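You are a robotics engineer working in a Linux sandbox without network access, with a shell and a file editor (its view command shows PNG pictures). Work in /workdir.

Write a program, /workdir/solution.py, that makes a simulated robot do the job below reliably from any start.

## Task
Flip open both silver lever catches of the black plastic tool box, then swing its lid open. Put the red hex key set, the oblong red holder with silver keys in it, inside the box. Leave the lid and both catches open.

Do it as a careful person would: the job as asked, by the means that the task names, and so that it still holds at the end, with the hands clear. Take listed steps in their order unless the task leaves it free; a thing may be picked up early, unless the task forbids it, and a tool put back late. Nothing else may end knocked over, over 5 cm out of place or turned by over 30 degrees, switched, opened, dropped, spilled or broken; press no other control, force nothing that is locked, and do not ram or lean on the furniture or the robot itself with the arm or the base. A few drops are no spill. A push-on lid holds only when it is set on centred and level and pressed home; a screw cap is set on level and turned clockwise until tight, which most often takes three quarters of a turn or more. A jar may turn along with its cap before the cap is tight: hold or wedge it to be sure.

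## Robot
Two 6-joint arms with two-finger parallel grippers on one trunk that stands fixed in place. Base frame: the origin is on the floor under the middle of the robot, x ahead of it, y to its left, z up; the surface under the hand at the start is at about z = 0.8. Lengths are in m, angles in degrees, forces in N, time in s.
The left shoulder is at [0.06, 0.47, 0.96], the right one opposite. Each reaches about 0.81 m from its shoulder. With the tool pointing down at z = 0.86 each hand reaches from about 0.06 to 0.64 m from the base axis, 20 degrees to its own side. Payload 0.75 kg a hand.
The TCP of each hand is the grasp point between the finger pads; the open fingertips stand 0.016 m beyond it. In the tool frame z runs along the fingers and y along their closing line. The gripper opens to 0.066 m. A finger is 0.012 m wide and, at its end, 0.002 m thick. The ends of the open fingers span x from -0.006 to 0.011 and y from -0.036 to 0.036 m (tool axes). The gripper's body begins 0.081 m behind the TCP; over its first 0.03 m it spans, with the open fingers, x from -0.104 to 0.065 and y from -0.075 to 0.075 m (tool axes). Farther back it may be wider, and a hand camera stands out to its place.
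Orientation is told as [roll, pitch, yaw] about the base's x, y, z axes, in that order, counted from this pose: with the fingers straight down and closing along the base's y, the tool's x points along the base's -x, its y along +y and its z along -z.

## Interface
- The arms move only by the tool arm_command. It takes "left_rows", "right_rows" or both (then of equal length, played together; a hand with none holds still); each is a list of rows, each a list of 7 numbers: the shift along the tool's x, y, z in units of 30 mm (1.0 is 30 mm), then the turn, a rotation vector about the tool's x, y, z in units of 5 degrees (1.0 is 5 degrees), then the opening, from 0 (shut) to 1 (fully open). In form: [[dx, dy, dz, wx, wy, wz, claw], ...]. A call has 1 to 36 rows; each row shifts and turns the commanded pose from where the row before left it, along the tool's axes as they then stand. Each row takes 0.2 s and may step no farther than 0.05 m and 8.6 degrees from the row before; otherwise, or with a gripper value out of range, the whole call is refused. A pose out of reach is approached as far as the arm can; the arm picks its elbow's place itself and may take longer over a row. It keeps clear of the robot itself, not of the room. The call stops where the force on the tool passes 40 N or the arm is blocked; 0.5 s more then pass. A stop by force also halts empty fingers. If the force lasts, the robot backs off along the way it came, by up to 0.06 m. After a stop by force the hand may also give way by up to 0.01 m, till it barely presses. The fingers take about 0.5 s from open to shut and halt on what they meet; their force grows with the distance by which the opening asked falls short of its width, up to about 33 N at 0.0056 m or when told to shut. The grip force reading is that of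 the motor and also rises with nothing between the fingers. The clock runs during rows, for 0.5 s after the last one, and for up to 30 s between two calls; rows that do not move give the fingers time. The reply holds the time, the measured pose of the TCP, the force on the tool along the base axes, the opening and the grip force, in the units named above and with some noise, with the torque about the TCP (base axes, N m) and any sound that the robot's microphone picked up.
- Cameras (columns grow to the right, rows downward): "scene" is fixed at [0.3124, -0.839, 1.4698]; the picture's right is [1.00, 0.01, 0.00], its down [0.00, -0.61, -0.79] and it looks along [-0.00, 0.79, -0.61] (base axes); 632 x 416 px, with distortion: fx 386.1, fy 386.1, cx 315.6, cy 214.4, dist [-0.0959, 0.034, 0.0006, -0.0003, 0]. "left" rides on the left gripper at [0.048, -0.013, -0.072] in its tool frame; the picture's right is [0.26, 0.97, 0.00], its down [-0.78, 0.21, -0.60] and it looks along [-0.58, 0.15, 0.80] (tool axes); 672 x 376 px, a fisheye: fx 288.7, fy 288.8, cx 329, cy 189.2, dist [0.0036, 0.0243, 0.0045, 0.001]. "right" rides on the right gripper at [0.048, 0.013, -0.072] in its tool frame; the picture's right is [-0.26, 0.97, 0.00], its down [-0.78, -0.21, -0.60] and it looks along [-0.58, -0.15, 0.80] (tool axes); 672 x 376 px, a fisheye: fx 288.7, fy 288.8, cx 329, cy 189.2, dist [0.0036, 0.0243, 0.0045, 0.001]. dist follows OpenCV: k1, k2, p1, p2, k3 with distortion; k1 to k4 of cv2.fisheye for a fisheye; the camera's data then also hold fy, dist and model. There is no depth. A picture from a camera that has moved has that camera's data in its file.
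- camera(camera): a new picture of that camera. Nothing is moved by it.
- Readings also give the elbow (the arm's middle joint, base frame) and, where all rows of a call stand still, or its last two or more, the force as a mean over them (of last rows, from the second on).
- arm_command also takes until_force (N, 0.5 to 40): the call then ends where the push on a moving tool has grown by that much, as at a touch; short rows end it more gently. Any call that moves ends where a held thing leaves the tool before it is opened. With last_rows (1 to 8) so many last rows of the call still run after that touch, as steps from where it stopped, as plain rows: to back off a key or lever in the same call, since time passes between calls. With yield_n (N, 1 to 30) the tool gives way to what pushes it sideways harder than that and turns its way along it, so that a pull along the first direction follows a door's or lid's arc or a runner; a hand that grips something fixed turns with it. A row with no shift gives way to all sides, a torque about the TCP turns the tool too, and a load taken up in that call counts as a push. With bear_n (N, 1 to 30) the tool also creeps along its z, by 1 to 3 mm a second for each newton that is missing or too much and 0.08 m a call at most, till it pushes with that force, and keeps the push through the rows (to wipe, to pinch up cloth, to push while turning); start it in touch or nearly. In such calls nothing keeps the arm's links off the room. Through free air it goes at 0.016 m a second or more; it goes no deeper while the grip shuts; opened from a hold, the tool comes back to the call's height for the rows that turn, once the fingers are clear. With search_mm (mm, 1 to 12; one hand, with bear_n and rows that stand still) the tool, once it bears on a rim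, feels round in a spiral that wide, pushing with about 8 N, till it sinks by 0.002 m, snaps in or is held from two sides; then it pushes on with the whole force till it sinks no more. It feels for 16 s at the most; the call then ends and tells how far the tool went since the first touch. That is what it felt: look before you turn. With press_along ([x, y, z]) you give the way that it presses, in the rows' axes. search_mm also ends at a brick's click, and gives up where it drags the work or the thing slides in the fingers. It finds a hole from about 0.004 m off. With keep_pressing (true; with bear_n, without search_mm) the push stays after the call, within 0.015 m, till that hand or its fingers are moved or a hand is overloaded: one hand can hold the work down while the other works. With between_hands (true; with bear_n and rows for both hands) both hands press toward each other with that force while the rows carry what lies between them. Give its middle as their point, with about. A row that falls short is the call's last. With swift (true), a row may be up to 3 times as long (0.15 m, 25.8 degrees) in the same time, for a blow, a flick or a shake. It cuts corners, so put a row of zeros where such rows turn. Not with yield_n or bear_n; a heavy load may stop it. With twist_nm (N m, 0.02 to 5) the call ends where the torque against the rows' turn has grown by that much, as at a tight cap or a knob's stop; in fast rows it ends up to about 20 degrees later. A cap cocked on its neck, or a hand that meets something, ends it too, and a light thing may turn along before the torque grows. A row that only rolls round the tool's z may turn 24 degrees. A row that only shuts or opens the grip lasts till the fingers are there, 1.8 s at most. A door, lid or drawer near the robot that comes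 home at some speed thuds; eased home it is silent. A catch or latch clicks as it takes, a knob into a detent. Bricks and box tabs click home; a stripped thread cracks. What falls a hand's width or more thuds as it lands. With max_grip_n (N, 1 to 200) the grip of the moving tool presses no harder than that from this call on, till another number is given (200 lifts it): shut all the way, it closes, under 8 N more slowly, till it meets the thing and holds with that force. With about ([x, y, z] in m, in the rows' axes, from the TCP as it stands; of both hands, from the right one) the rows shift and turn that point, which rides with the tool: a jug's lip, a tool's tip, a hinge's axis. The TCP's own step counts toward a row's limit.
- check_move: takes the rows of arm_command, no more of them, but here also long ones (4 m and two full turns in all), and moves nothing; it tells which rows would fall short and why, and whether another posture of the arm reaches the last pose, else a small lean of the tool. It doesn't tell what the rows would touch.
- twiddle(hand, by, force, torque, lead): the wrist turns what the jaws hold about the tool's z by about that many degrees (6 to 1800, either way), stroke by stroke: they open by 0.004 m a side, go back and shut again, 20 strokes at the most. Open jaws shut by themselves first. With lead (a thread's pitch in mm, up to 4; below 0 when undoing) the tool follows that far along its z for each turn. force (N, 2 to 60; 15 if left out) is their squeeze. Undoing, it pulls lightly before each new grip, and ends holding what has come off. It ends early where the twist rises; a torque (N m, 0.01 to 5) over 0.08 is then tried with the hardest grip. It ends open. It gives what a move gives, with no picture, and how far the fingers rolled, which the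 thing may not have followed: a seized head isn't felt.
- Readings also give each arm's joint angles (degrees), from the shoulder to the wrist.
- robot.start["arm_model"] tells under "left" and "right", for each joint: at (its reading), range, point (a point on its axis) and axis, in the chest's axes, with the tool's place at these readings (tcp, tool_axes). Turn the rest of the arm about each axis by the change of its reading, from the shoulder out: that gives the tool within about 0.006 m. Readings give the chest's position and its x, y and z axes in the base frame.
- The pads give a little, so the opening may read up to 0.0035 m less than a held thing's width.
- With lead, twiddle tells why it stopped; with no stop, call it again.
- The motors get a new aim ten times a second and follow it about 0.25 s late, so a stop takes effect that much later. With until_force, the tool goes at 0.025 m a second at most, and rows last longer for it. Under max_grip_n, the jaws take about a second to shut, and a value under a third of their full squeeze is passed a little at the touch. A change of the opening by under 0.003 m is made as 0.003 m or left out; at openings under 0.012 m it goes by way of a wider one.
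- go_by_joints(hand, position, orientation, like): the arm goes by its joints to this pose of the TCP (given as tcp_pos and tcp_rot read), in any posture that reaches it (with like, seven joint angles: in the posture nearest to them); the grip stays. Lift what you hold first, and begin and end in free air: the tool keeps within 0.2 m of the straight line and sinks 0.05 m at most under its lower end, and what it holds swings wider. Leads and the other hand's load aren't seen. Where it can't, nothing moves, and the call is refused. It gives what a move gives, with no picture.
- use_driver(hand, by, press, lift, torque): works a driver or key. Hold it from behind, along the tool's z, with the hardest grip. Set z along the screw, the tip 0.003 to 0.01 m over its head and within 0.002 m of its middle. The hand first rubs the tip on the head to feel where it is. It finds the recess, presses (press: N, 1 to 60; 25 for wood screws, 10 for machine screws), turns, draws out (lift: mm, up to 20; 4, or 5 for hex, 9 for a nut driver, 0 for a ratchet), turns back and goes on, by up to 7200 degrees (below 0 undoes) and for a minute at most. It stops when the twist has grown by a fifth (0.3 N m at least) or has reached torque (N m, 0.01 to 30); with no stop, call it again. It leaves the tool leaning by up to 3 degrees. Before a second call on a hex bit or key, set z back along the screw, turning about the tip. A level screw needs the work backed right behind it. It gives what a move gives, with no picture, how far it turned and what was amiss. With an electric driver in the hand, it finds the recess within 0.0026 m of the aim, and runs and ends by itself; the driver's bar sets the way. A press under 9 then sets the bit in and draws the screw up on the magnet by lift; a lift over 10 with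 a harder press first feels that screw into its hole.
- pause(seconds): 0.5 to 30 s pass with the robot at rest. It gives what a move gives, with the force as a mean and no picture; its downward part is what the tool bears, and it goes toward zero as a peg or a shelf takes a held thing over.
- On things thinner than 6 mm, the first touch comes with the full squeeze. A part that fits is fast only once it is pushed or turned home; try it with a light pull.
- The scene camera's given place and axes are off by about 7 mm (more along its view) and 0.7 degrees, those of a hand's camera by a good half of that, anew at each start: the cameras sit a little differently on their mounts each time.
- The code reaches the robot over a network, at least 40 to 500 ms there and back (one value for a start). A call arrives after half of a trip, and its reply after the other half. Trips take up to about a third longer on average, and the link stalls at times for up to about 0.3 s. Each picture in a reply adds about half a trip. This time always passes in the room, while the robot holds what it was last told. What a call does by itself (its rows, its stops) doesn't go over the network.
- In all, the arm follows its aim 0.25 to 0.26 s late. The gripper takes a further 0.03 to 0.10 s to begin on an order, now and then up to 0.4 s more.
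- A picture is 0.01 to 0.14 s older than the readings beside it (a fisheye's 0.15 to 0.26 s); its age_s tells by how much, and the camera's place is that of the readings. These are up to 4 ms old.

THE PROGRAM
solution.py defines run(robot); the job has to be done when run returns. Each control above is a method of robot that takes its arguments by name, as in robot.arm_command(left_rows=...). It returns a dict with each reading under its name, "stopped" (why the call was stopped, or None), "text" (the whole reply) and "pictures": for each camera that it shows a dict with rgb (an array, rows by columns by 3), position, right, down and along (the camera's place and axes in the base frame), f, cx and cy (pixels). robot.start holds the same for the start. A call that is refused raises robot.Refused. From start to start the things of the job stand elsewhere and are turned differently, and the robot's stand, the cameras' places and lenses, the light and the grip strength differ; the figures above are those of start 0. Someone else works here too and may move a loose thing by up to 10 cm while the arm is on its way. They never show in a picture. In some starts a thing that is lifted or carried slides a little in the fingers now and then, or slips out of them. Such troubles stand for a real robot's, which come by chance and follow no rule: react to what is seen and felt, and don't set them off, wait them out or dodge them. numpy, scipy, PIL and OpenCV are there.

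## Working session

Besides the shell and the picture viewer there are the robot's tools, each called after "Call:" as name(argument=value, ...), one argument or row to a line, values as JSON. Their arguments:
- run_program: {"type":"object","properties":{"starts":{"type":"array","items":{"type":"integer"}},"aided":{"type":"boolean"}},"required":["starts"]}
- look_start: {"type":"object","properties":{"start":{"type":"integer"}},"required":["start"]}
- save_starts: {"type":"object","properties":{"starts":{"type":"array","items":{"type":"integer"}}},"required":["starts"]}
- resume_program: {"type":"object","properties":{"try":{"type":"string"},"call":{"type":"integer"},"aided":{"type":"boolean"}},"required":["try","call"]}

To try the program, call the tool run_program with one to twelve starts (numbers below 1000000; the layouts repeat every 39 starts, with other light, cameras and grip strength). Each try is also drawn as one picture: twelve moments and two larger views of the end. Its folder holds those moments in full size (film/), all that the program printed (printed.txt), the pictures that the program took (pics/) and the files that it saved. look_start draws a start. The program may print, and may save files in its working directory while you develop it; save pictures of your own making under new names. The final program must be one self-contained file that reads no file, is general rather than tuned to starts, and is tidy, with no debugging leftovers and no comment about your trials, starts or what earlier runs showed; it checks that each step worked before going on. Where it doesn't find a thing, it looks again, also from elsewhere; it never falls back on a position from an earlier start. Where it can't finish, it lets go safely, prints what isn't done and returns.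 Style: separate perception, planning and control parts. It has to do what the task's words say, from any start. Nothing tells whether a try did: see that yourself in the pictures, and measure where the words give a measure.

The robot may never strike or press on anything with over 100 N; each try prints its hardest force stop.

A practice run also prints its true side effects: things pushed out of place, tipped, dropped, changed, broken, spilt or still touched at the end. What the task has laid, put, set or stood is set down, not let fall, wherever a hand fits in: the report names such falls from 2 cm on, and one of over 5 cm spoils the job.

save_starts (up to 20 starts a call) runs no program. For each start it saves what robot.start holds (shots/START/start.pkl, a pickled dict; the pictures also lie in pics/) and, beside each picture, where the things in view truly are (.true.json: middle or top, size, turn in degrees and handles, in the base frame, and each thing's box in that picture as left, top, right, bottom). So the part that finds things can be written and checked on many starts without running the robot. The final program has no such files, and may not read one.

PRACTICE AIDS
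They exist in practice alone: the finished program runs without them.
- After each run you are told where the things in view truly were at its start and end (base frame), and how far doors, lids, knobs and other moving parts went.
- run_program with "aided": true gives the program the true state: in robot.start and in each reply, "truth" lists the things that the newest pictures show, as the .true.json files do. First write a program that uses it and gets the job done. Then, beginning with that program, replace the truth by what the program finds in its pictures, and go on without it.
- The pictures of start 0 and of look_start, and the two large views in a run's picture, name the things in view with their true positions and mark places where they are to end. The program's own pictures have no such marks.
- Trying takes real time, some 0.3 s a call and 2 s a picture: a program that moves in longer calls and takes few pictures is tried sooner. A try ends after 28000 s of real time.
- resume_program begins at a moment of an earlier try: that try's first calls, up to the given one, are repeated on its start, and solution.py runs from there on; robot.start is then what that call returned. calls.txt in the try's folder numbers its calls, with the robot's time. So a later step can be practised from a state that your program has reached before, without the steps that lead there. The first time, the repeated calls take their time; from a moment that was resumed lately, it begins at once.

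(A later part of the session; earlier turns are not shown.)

View /workdir/view/m0.png

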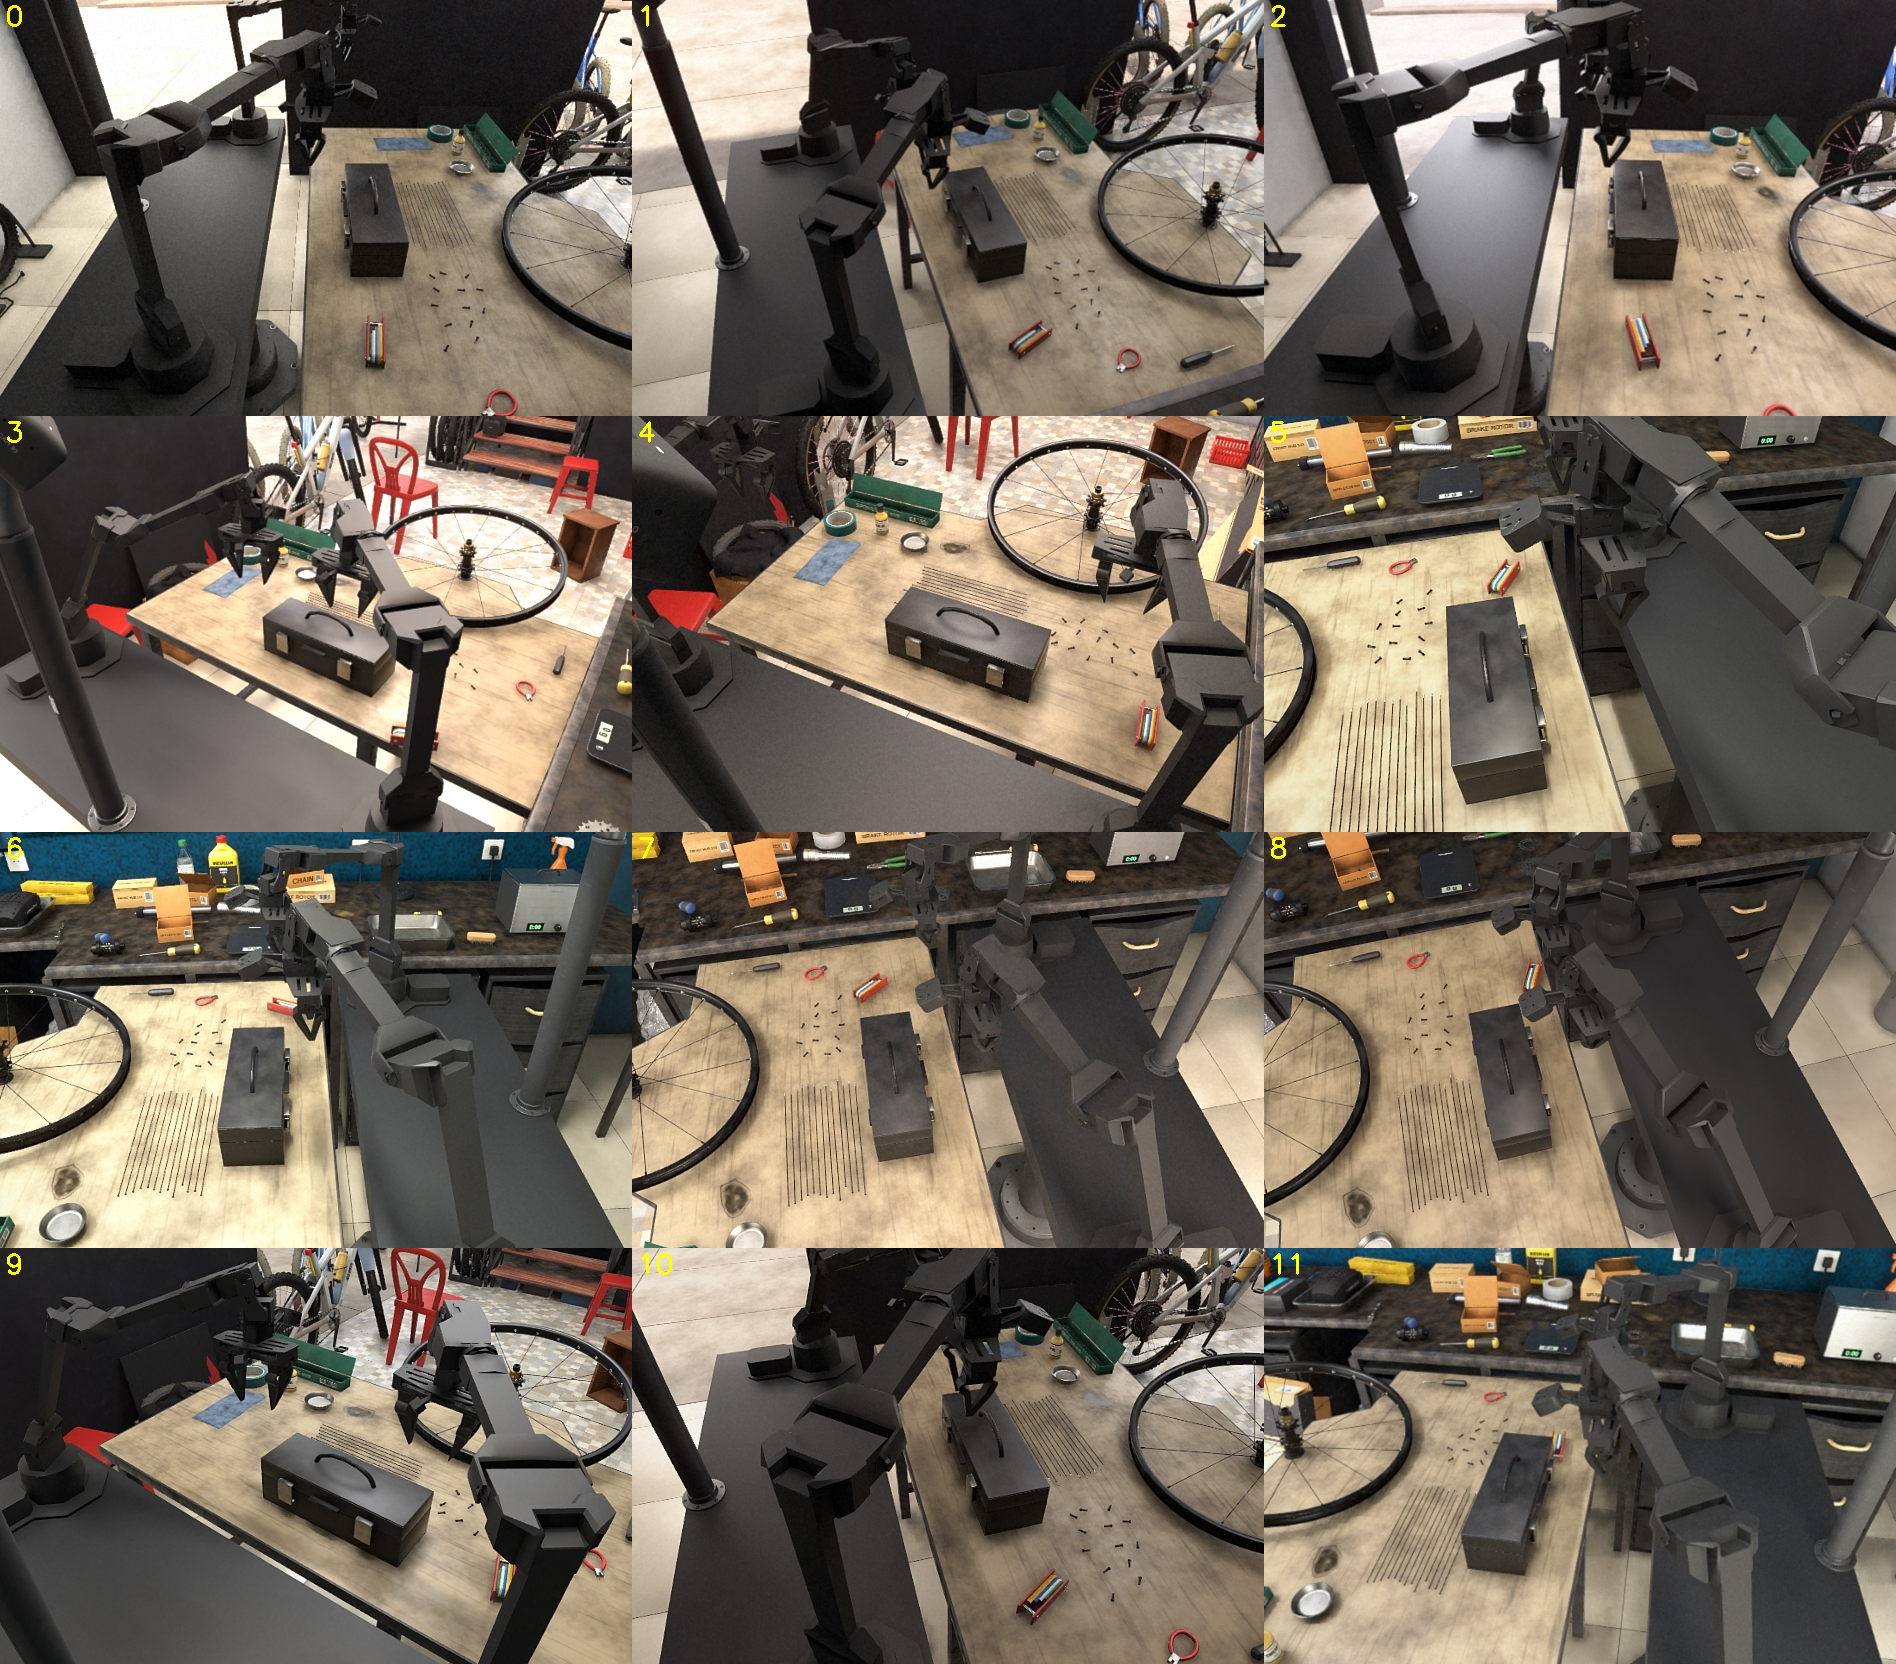

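```bash
cd /workdir; cat > dev/crop.py <<'E'
import sys,cv2
f,x0,y0,x1,y1,s,o=sys.argv[1],*map(int,sys.argv[2:7]),sys.argv[7]
im=cv2.imread(f)[y0:y1,x0:x1]
g=float(sys.argv[8]) if len(sys.argv)>8 else 1
im=(255*(im/255.)**g).astype('uint8')
cv2.imwrite(o,cv2.resize(im,None,fx=s,fy=s,interpolation=cv2.INTER_CUBIC))
E
python dev/crop.py shots/9/pics/000_scene.png 240 160 460 330 6 view/a.png 0.6
python - <<'E'
import cv2,numpy as np
ims=[]
for s in [2,4,9,19,22,31]:
    for c in ['left','right']:
        im=cv2.imread(f'/workdir/shots/{s}/pics/000_{c}.png'); cv2.putText(im,str(s)+c,(5,25),0,0.9,(0,255,255),2); ims.append(im)
cv2.imwrite(f'/workdir/view/b.png',np.vstack([np.hstack(ims[i:i+3]) for i in range(0,12,3)]))
E
```

```text
(no output)
```

View /workdir/view/a.png

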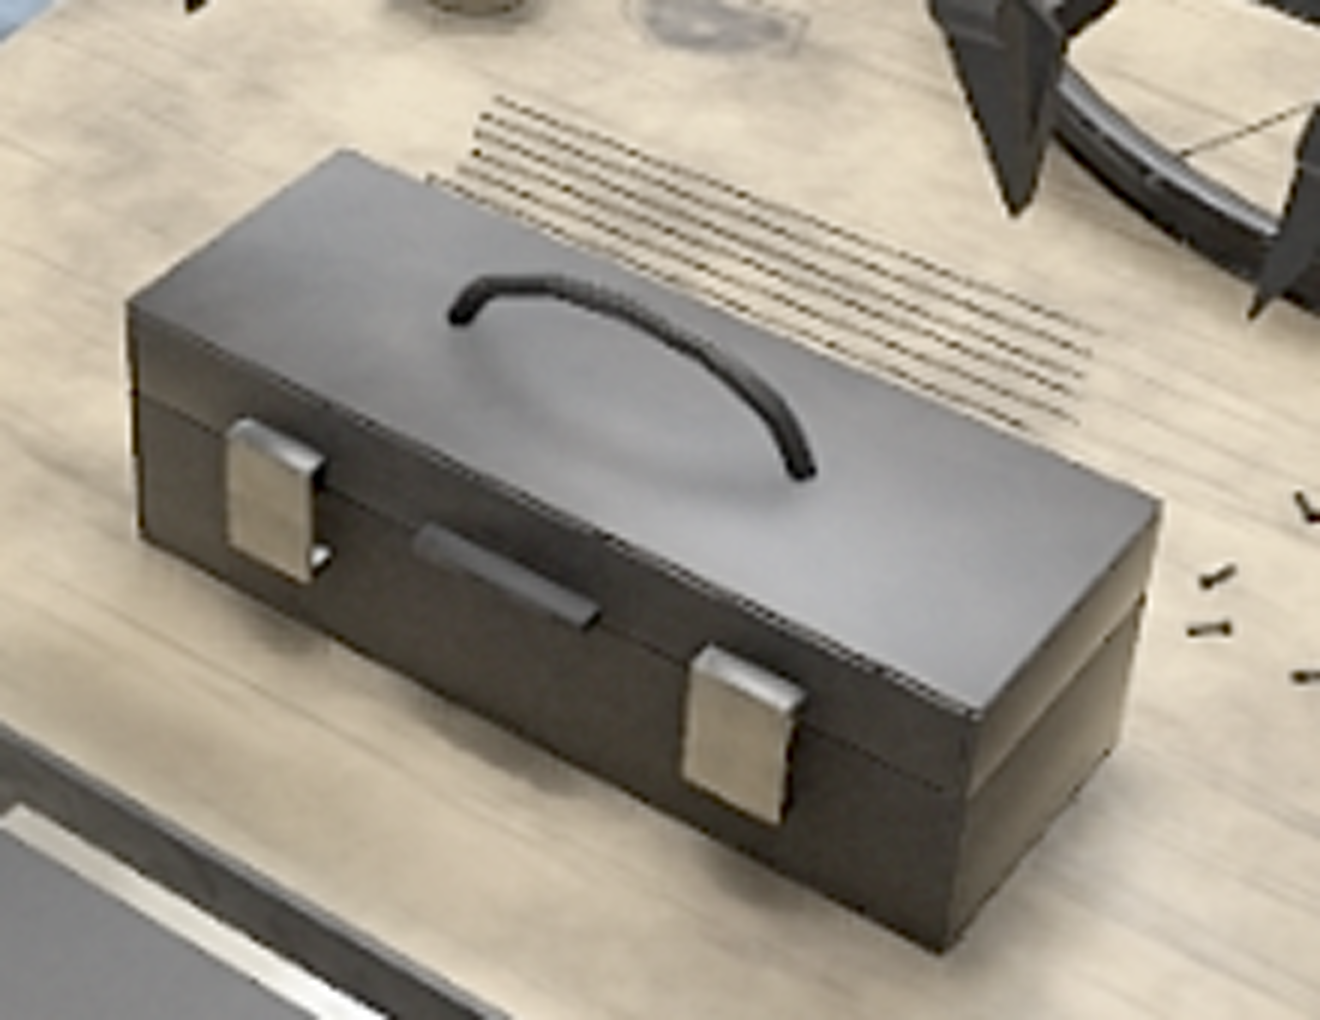

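View /workdir/view/b.png

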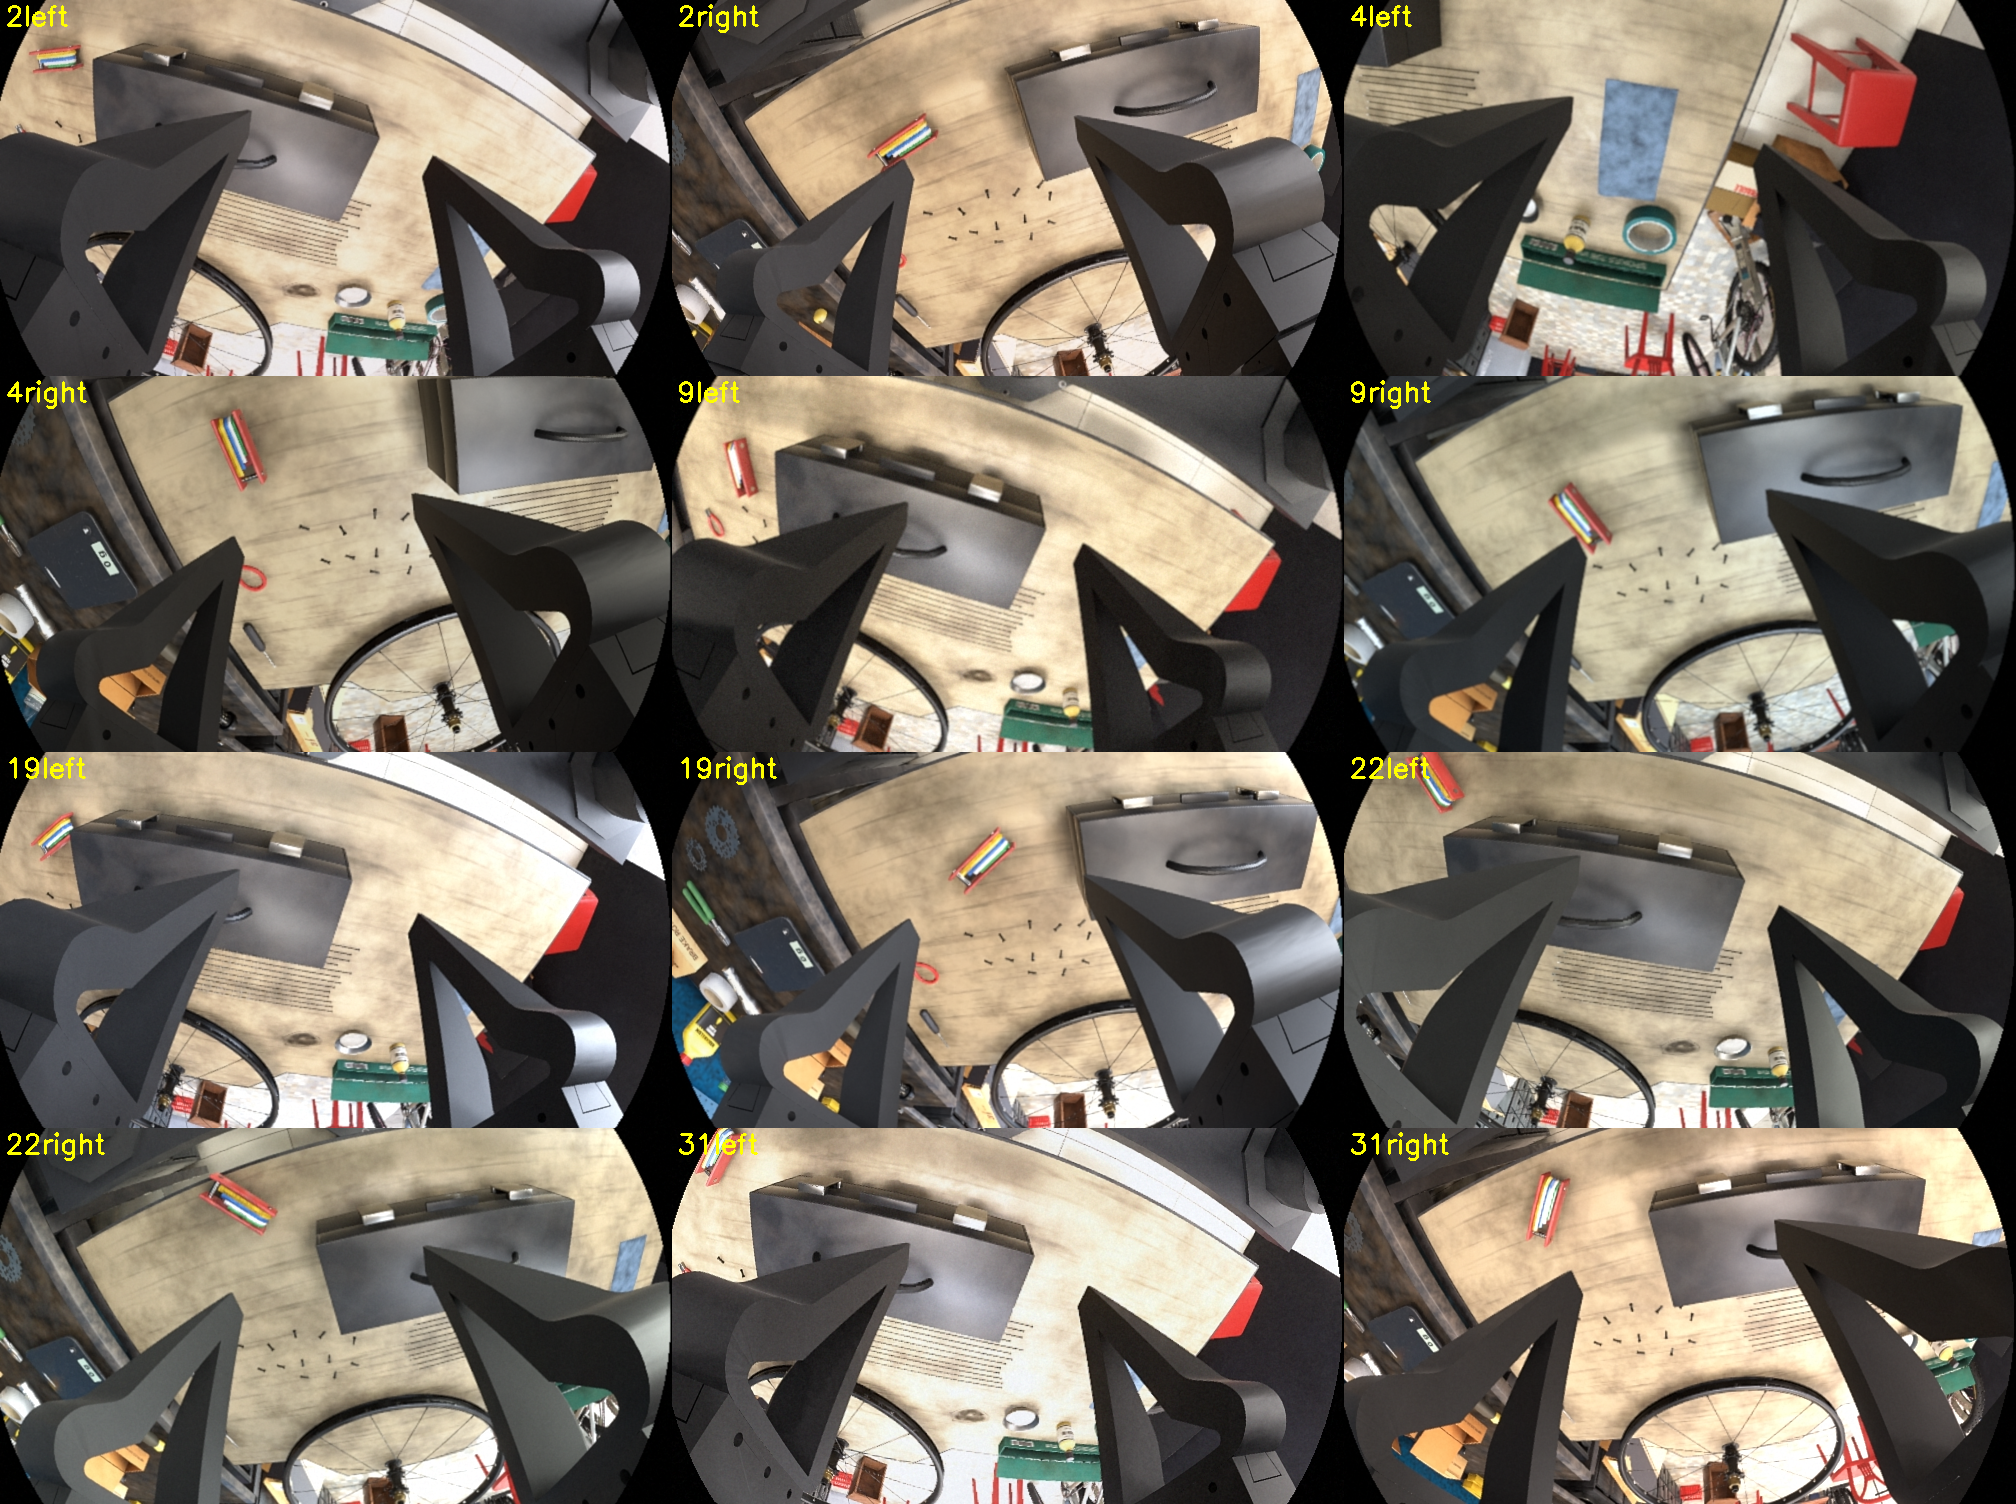

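```bash
cd /workdir; cat > dev/base.py <<'E'
import numpy as np, cv2, pickle, time
from scipy.spatial.transform import Rotation as Rot
DOWN=np.diag([-1.,1.,-1.])
def rpy(r,p,y): return Rot.from_euler('xyz',[r,p,y],degrees=True).as_matrix()@DOWN
def to_rpy(R): return Rot.from_matrix(R@DOWN).as_euler('xyz',degrees=True)
def rotv(v): return Rot.from_rotvec(v).as_matrix()
def logR(R): return Rot.from_matrix(R).as_rotvec()
LOG=[]
def show(tag,r,hand):
    print(tag,'t',r['time'],'p',r[hand+'_tcp_pos'],'r',r[hand+'_tcp_rot'],'F',r[hand+'_contact_force'],'gap',r[hand+'_finger_gap'],r[hand+'_finger_force'],'stop',r['stopped'],list(r.get('pictures',{})), r.get('sound',''))
def tr(r):
    t=r.get('truth')
    if t is None: return {}
    if isinstance(t,dict): t=t.get('things',t)
    return {x['name']:x for x in t}
class Arm:
    def __init__(s,robot,hand):
        s.robot=robot;s.hand=hand;s.r=robot.start;s.sync();s.grip=min(1,s.r[hand+'_finger_gap']/0.066)
    def pose(s): return np.array(s.r[s.hand+'_tcp_pos']),rpy(*s.r[s.hand+'_tcp_rot'])
    def sync(s): s.p,s.R=s.pose()
    def rows(s,way,step=0.04,turn=8):
        p,R,rows=s.p,s.R,[]
        for q,Q,g in way:
            q=np.array(q,float);w=logR(R.T@Q)
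            n=max(1,int(np.ceil(max(np.linalg.norm(q-p)/step,np.degrees(np.linalg.norm(w))/turn))))
            d=(q-p)/n
            for i in range(n):
                rows.append([*map(float,R.T@d/0.03),*map(float,np.degrees(w/n)/5),float(g)]);R=R@rotv(w/n)
            p=q
        return rows,p,R
    def path(s,way,tag='',step=0.04,turn=8,still=0,**kw):
        rows,p,R=s.rows(way,step,turn);s.grip=way[-1][2]
        rows+=[[0,0,0,0,0,0,float(s.grip)]]*still
        for i in range(0,len(rows),36):
            s.r=s.robot.arm_command(**{s.hand+'_rows':rows[i:i+36]},**kw)
            if s.r['stopped']: break
        s.p,s.R=p,R
        show(tag+' cmd '+str(np.round(p,4))+str(np.round(to_rpy(R),1)),s.r,s.hand)
        if s.r['stopped']: s.sync()
        return s.r
    def go(s,p=None,R=None,g=None,tag='',**kw):
        return s.path([(s.p if p is None else p,s.R if R is None else R,s.grip if g is None else g)],tag,**kw)
def snap(robot,cam,tag=''):
    r=robot.camera(camera=cam);LOG.append((tag,cam,r));pickle.dump(LOG,open('log.pkl','wb'));return r
E
cat > dev/e1.py <<'E'
def run(robot):
    print(type(robot.start['truth']), str(robot.start['truth'])[:300])
    T=tr(robot.start);b=np.array(T['tool box']['centre']);fx=T['right tool box catch']['pivot'][0]
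    A=Arm(robot,'right')
    r=A.go(tag='zero',still=2);print(r['text']);print(r.keys())
    A.go(tag='zero',still=2)
    A.go([fx-0.03,b[1]-0.05,1.08],rpy(0,0,0),tag='a',still=2)
    A.go(tag='zero',still=2)
    A.go(tag='zero',still=2)
    r=snap(robot,'right','top');print(r['text'])
    A.go([fx-0.03,b[1],1.0],rpy(0,0,0),tag='b',still=3);snap(robot,'right','b')
    A.go([fx-0.03,b[1]-0.095,0.93],rpy(0,0,0),tag='c',still=3);snap(robot,'right','c')
    A.go([fx-0.03,b[1]-0.095,0.90],rpy(0,-20,0),tag='d',still=3);snap(robot,'right','d');snap(robot,'scene','d')
    A.go([fx-0.04,b[1],0.88],rpy(0,-30,0),tag='e',still=3);snap(robot,'right','e')
    A.go([fx-0.04,b[1]-0.2,0.95],rpy(0,0,0),tag='f',still=1)
    A.go([fx-0.02,b[1]-0.20,0.87],rpy(0,-20,80),tag='f',still=3);snap(robot,'right','f');snap(robot,'scene','f')
    A.go(g=0,tag='shut',still=4);snap(robot,'right','shut')
    print(robot.check_move(right_rows=[[0,0,-3,0,0,0,1],[-10,0,0,0,0,0,1],[-10,0,0,0,0,0,1]]))
E
cat dev/base.py dev/e1.py > solution.py
```

```text
(no output)
```

Call:
run_program(
  starts=[0],
  aided=true,
)

```text
start 0: the program ran to its end; ended at 24 s after 22 calls; force stops 0; side effects: none; picture: runs/003_start0/film.png
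truly, at the start (base frame, m): left tool box catch middle [0.378, 0.045, 0.865], turned to 0.0 degrees (shut 0.0, open 80.0); right tool box catch middle [0.378, -0.145, 0.865], turned to 0.0 degrees (shut 0.0, open 80.0); tool box lid middle [0.448, -0.05, 0.9], turned to -0.0 degrees (shut 0.0, open 105.0); hex key set middle [0.427, -0.404, 0.814], turned 84.0 degrees; tool box middle [0.45, -0.05, 0.837], turned -90.0 degrees; shop rag middle [0.625, 0.452, 0.801], its own corners [[0.521, 0.494, 0.801], [0.522, 0.494, 0.803], [0.721, 0.503, 0.802], [0.72, 0.506, 0.801]], 52% lying open
truly, at the end (base frame, m): left tool box catch middle [0.378, 0.045, 0.865], turned to 0.0 degrees (shut 0.0, open 80.0); tool box lid middle [0.448, -0.05, 0.9], turned to -0.0 degrees (shut 0.0, open 105.0); hex key set middle [0.427, -0.404, 0.814], turned 84.0 degrees; tool box middle [0.45, -0.05, 0.837], turned -90.0 degrees; spoke nipple middle [0.569, -0.307, 0.803], turned -105.0 degrees; spoke nipple middle [0.582, -0.22, 0.803], turned -136.0 degrees; spoke nipple middle [0.583, -0.261, 0.803], turned 31.0 degrees; spoke nipple middle [0.61, -0.211, 0.803], turned -116.0 degrees; spoke nipple middle [0.64, -0.263, 0.803], turned -95.0 degrees; spoke nipple middle [0.636, -0.314, 0.803], turned -91.0 degrees; spoke nipple middle [0.667, -0.22, 0.803], turned 144.0 degrees; spoke nipple middle [0.674, -0.322, 0.803], turned 162.0 degrees; spoke nipple middle [0.684, -0.262, 0.803], turned 61.0 degrees; spoke middle [0.562, 0.034, 0.802], turned 4.0 degrees; spoke middle [0.548, 0.044, 0.802], turned 176.0 degrees; spoke middle [0.589, 0.018, 0.802], turned 4.0 degrees
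truly, parts that move: left tool box catch turns from 0 (shut) to 80 (open) degrees: 0 at the start, 0 to 0 on the way, 0 at the end; right tool box catch turns from 0 (shut) to 80 (open) degrees: 0 at the start, 0 to 0 on the way, 0 at the end; tool box lid turns from 0 (shut) to 105 (open) degrees: -0 at the start, -0 to -0 on the way, -0 at the end
ture reaches the last pose from here)', 'truth': [{'name': 'left tool box catch', 'centre': [0.378, 0.045, 0.865], 'handles': [[0.38, 0.045, 0.885]], 'moves': 'turns', 'axis': [0.0, -1.0, 0.0], 'pivot': [0.383, 0.045, 0.841], 'now': 0.0, 'shut_open': [0.0, 80.0]}, {'name': 'tool box lid', 'centre': [0.448, -0.05, 0.9], 'handles': [[0.38, -0.05, 0.876]], 'moves': 'turns', 'axis': [0.0, 1.0, 0.0], 'pivot': [0.514, -0.05, 0.87], 'now': -0.0, 'shut_open': [0.0, 105.0]}, {'name': 'hex key set', 'centre': [0.427, -0.404, 0.814], 'size': [0.105, 0.036, 0.028], 'yaw': 84.0, 'tilt': 0, 'foot_top_z': [0.8, 0.828]}, {'name': 'tool box', 'centre': [0.45, -0.05, 0.837], 'size': [0.34, 0.137, 0.074], 'yaw': -90.0, 'tilt': 0, 'foot_top_z': [0.8, 0.874]}, {'name': 'spoke nipple', 'centre': [0.569, -0.307, 0.803], 'size': [0.006, 0.006, 0.016], 'yaw': -105.0, 'tilt': 85, 'foot_top_z': [0.797, 0.808]}, {'name': 'spoke nipple', 'centre': [0.582, -0.22, 0.803], 'size': [0.006, 0.006, 0.016], 'yaw': -136.0, 'tilt': 85, 'foot_top_z': [0.797, 0.808]}, {'name': 'spoke nipple', 'centre': [0.583, -0.261, 0.803], 'size': [0.006, 0.006, 0.016], 'yaw': 31.0, 'tilt': 85, 'foot_top_z': [0.797, 0.808]}, {'name': 'spoke nipple', 'centre': [0.61, -0.211, 0.803], 'size': [0.006, 0.006, 0.016], 'yaw': -116.0, 'tilt': 85, 'foot_top_z': [0.797, 0.808]}, {'name': 'spoke nipple', 'centre': [0.64, -0.263, 0.803], 'size': [0.006, 0.006, 0.016], 'yaw': -95.0, 'tilt':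 85, 'foot_top_z': [0.797, 0.808]}, {'name': 'spoke nipple', 'centre': [0.636, -0.314, 0.803], 'size': [0.006, 0.006, 0.016], 'yaw': -91.0, 'tilt': 85, 'foot_top_z': [0.797, 0.808]}, {'name': 'spoke nipple', 'centre': [0.667, -0.22, 0.803], 'size': [0.006, 0.006, 0.016], 'yaw': 144.0, 'tilt': 85, 'foot_top_z': [0.797, 0.808]}, {'name': 'spoke nipple', 'centre': [0.674, -0.322, 0.803], 'size': [0.006, 0.006, 0.016], 'yaw': 162.0, 'tilt': 85, 'foot_top_z': [0.797, 0.808]}, {'name': 'spoke nipple', 'centre': [0.684, -0.262, 0.803], 'size': [0.006, 0.006, 0.016], 'yaw': 61.0, 'tilt': 85, 'foot_top_z': [0.797, 0.808]}, {'name': 'spoke', 'centre': [0.562, 0.034, 0.802], 'size': [0.004, 0.004, 0.296], 'yaw': 4.0, 'tilt': 90, 'foot_top_z': [0.799, 0.804]}, {'name': 'spoke', 'centre': [0.548, 0.044, 0.802], 'size': [0.004, 0.004, 0.296], 'yaw': 176.0, 'tilt': 90, 'foot_top_z': [0.799, 0.804]}, {'name': 'spoke', 'centre': [0.589, 0.018, 0.802], 'size': [0.004, 0.004, 0.296], 'yaw': 4.0, 'tilt': 90, 'foot_top_z': [0.799, 0.804]}], 'pictures': {}}
```

```bash
cd /workdir/runs/003_start0; ls . pics film; cut -c1-330 printed.txt | head -80; cat calls.txt | cut -c1-150 | head
```

```text
.:
calls.txt
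film
film.png
log.pkl
pics
printed.txt
solution.py

film:
00_0s.png
01_5s.png
02_5s.png
03_11s.png
04_11s.png
05_13s.png
06_13s.png
07_21s.png
08_21s.png
09_21s.png
10_21s.png
11_24s.png

pics:
000_left.json
000_left.png
000_right.json
000_right.png
000_scene.json
000_scene.png
007_right.json
007_right.png
009_right.json
009_right.png
012_right.json
012_right.png
014_right.json
014_right.png
015_scene.json
015_scene.png
017_right.json
017_right.png
021_right.json
021_right.png
022_scene.json
022_scene.png
024_right.json
024_right.png
<class 'list'> [{'name': 'left tool box catch', 'centre': [0.378, 0.045, 0.865], 'handles': [[0.38, 0.045, 0.885]], 'moves': 'turns', 'axis': [0.0, -1.0, 0.0], 'pivot': [0.383, 0.045, 0.841], 'now': 0.0, 'shut_open': [0.0, 80.0]}, {'name': 'right tool box catch', 'centre': [0.378, -0.145, 0.865], 'handles': [[0.38
zero cmd [ 0.3058 -0.179   1.1093][-0.5  0.3  0. ] t 1.2 p [0.3054, -0.1787, 1.1092] r [-0.4, 0.4, 0.0] F [0.2, 2.8, 0.2] gap 0.066 0.1 stop None [] 
time: 1.2
left_tcp_pos: [0.3968, 0.4699, 1.1064]
left_tcp_rot: [0.0, 0.6, 0.0]
left_contact_force: [4.9, -0.4, 4.5]
left_mean force: [4.09, 0.09, 3.93]
left_ft_torque: [0.01, 0.21, 0.0]
left_finger_gap: 0.066
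left_finger_force: 0.1
left_joint angles: [0.0, -3.3, 0.0, 85.1, 0.0, 98.9, 0.0]
left_elbow: [0.1019, 0.4702, 1.263]
right_tcp_pos: [0.3054, -0.1787, 1.1092]
right_tcp_rot: [-0.4, 0.4, 0.0]
right_contact_force: [0.2, 2.8, 0.2]
right_mean force: [0.27, 1.82, 0.74]
right_ft_torque: [0.0, -0.09, -0.01]
right_finger_gap: 0.066
right_finger_force: 0.1
right_joint angles: [49.8, 5.5, 0.0, 73.6, 0.1, 101.4, 49.8]
right_elbow: [0.1171, -0.4028, 1.2529]
right joints allow a turn about the tool's z of: [120.0, -220.0]
chest position: [0.0002, 0.0001, 0.9601]
chest axes: [[1.0, 0.0, 0.0], [0.0, 1.0, 0.0], [0.0, 0.0, 1.0]]
dict_keys(['stopped', 'text', 'time', 'left_tcp_pos', 'left_tcp_rot', 'left_contact_force', 'left_mean force', 'left_ft_torque', 'left_finger_gap', 'left_finger_force', 'left_joint angles', 'left_elbow', 'right_tcp_pos', 'right_tcp_rot', 'right_contact_force', 'right_mean force', 'right_ft_torque', 'right_finger_gap', 'right_fin
zero cmd [ 0.3058 -0.179   1.1093][-0.5  0.3  0. ] t 2.5 p [0.3054, -0.1788, 1.1092] r [-0.4, 0.4, 0.0] F [0.5, 2.0, 0.5] gap 0.066 0.0 stop None [] 
a cmd [ 0.353 -0.1    1.08 ][-0.  0. -0.] t 4.1 p [0.3517, -0.1012, 1.0821] r [-0.1, 0.0, 0.0] F [-14.8, -20.4, -15.0] gap 0.066 0.0 stop None [] 
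zero cmd [ 0.353 -0.1    1.08 ][-0.  0. -0.] t 5.4 p [0.3517, -0.101, 1.0823] r [0.0, 0.0, 0.0] F [-12.9, -17.0, -12.1] gap 0.066 0.1 stop None [] 
zero cmd [ 0.353 -0.1    1.08 ][-0.  0. -0.] t 6.6 p [0.3517, -0.1009, 1.0825] r [0.0, 0.0, 0.1] F [-11.7, -16.2, -11.2] gap 0.066 0.2 stop None [] 
taken
b cmd [ 0.353 -0.05   1.   ][0. 0. 0.] t 8.7 p [0.3536, -0.0492, 1.0053] r [0.3, -0.3, 0.0] F [3.5, 3.6, 6.6] gap 0.066 0.0 stop None [] 
c cmd [ 0.353 -0.145  0.93 ][-0.  0. -0.] t 10.7 p [0.3527, -0.1435, 0.9206] r [-1.0, 0.8, -0.1] F [12.5, 14.7, 0.6] gap 0.066 0.0 stop None [] 
d cmd [ 0.353 -0.145  0.9  ][ -0. -20.  -0.] t 12.8 p [0.3541, -0.146, 0.8908] r [-0.9, -19.2, 0.2] F [10.5, 13.2, -2.0] gap 0.066 0.1 stop None [] 
e cmd [ 0.343 -0.05   0.88 ][ -0. -30.  -0.] t 15.1 p [0.3438, -0.0528, 0.8804] r [0.1, -30.3, -0.3] F [-5.6, -16.7, 0.5] gap 0.066 0.0 stop None [] 
f cmd [ 0.343 -0.25   0.95 ][0. 0. 0.] t 17.3 p [0.3441, -0.2474, 0.9443] r [0.0, 0.3, -0.1] F [12.4, 11.5, -0.3] gap 0.066 0.0 stop None [] 
f cmd [ 0.363 -0.25   0.87 ][ -0. -20.  80.] t 20.8 p [0.3633, -0.2463, 0.876] r [-0.5, -20.8, 80.3] F [2.1, 2.4, 6.3] gap 0.066 0.0 stop None [] 
shut cmd [ 0.363 -0.25   0.87 ][ -0. -20.  80.] t 23.2 p [0.3623, -0.2473, 0.8742] r [-0.2, -20.5, 80.3] F [-6.8, -2.3, 1.2] gap 0.0 23.5 stop None [] 
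{'stopped': None, 'text': 'right hand would fall short: row 3 (row 3: the arm is stretched; short by 0.287 m and 0.0 degrees; no clear posture reaches the last pose from here)', 'right hand would fall short': 'row 3 (row 3: the arm is stretched; short by 0.287 m and 0.0 degrees; no clear posture reaches the last pose from here)'
1 1.2 s arm_command
2 2.5 s arm_command
3 4.1 s arm_command
4 5.4 s arm_command
5 6.6 s arm_command
6 6.7 s camera
7 8.7 s arm_command
8 8.8 s camera
9 10.7 s arm_command
10 10.9 s camera
```

View /workdir/runs/003_start0/film.png

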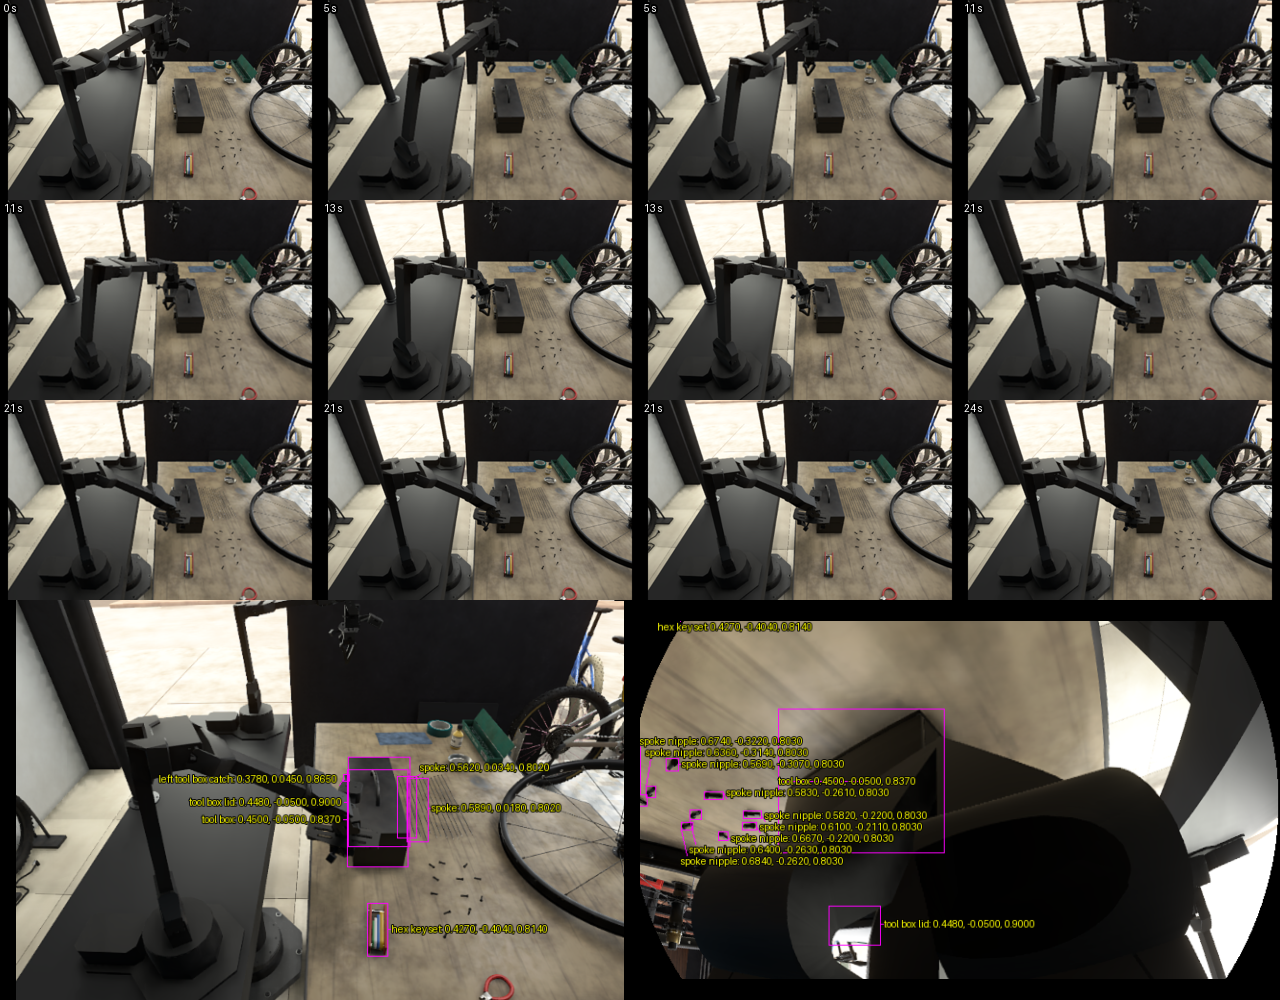

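```bash
cd /workdir; cat > dev/mont.py <<'E'
import sys,cv2,numpy as np,os
# mont.py out cols scale gamma files...
o,cols,sc,g=sys.argv[1],int(sys.argv[2]),float(sys.argv[3]),float(sys.argv[4])
ims=[]
for f in sys.argv[5:]:
    im=cv2.imread(f); im=(255*(im/255.)**g).astype('uint8')
    c=np.zeros((416,672,3),'uint8') if any('scene' in x or 'film' in x for x in sys.argv[5:]) else np.zeros((376,672,3),'uint8')
    if im.shape[0]>c.shape[0] or im.shape[1]>672:
        k=min(c.shape[0]/im.shape[0],672/im.shape[1]); im=cv2.resize(im,None,fx=k,fy=k,interpolation=cv2.INTER_AREA)[:c.shape[0],:672]
    c[:im.shape[0],:im.shape[1]]=im
    c=cv2.resize(c,None,fx=sc,fy=sc,interpolation=cv2.INTER_AREA if sc<1 else cv2.INTER_CUBIC)
    p=f.split('/');cv2.putText(c,(p[-3].split('start')[-1]+' ' if len(p)>2 else '')+p[-1][:-4],(5,16),0,0.55,(0,255,255),2); ims.append(c)
while len(ims)%cols: ims.append(ims[0]*0)
cv2.imwrite(o,np.vstack([np.hstack(ims[i:i+cols]) for i in range(0,len(ims),cols)]))
E
R=runs/003_start0/pics; python dev/mont.py view/a.png 2 1.2 0.7 $R/007_right.png $R/009_right.png $R/012_right.png $R/014_right.png $R/017_right.png $R/021_right.png
```

```text
(no output)
```

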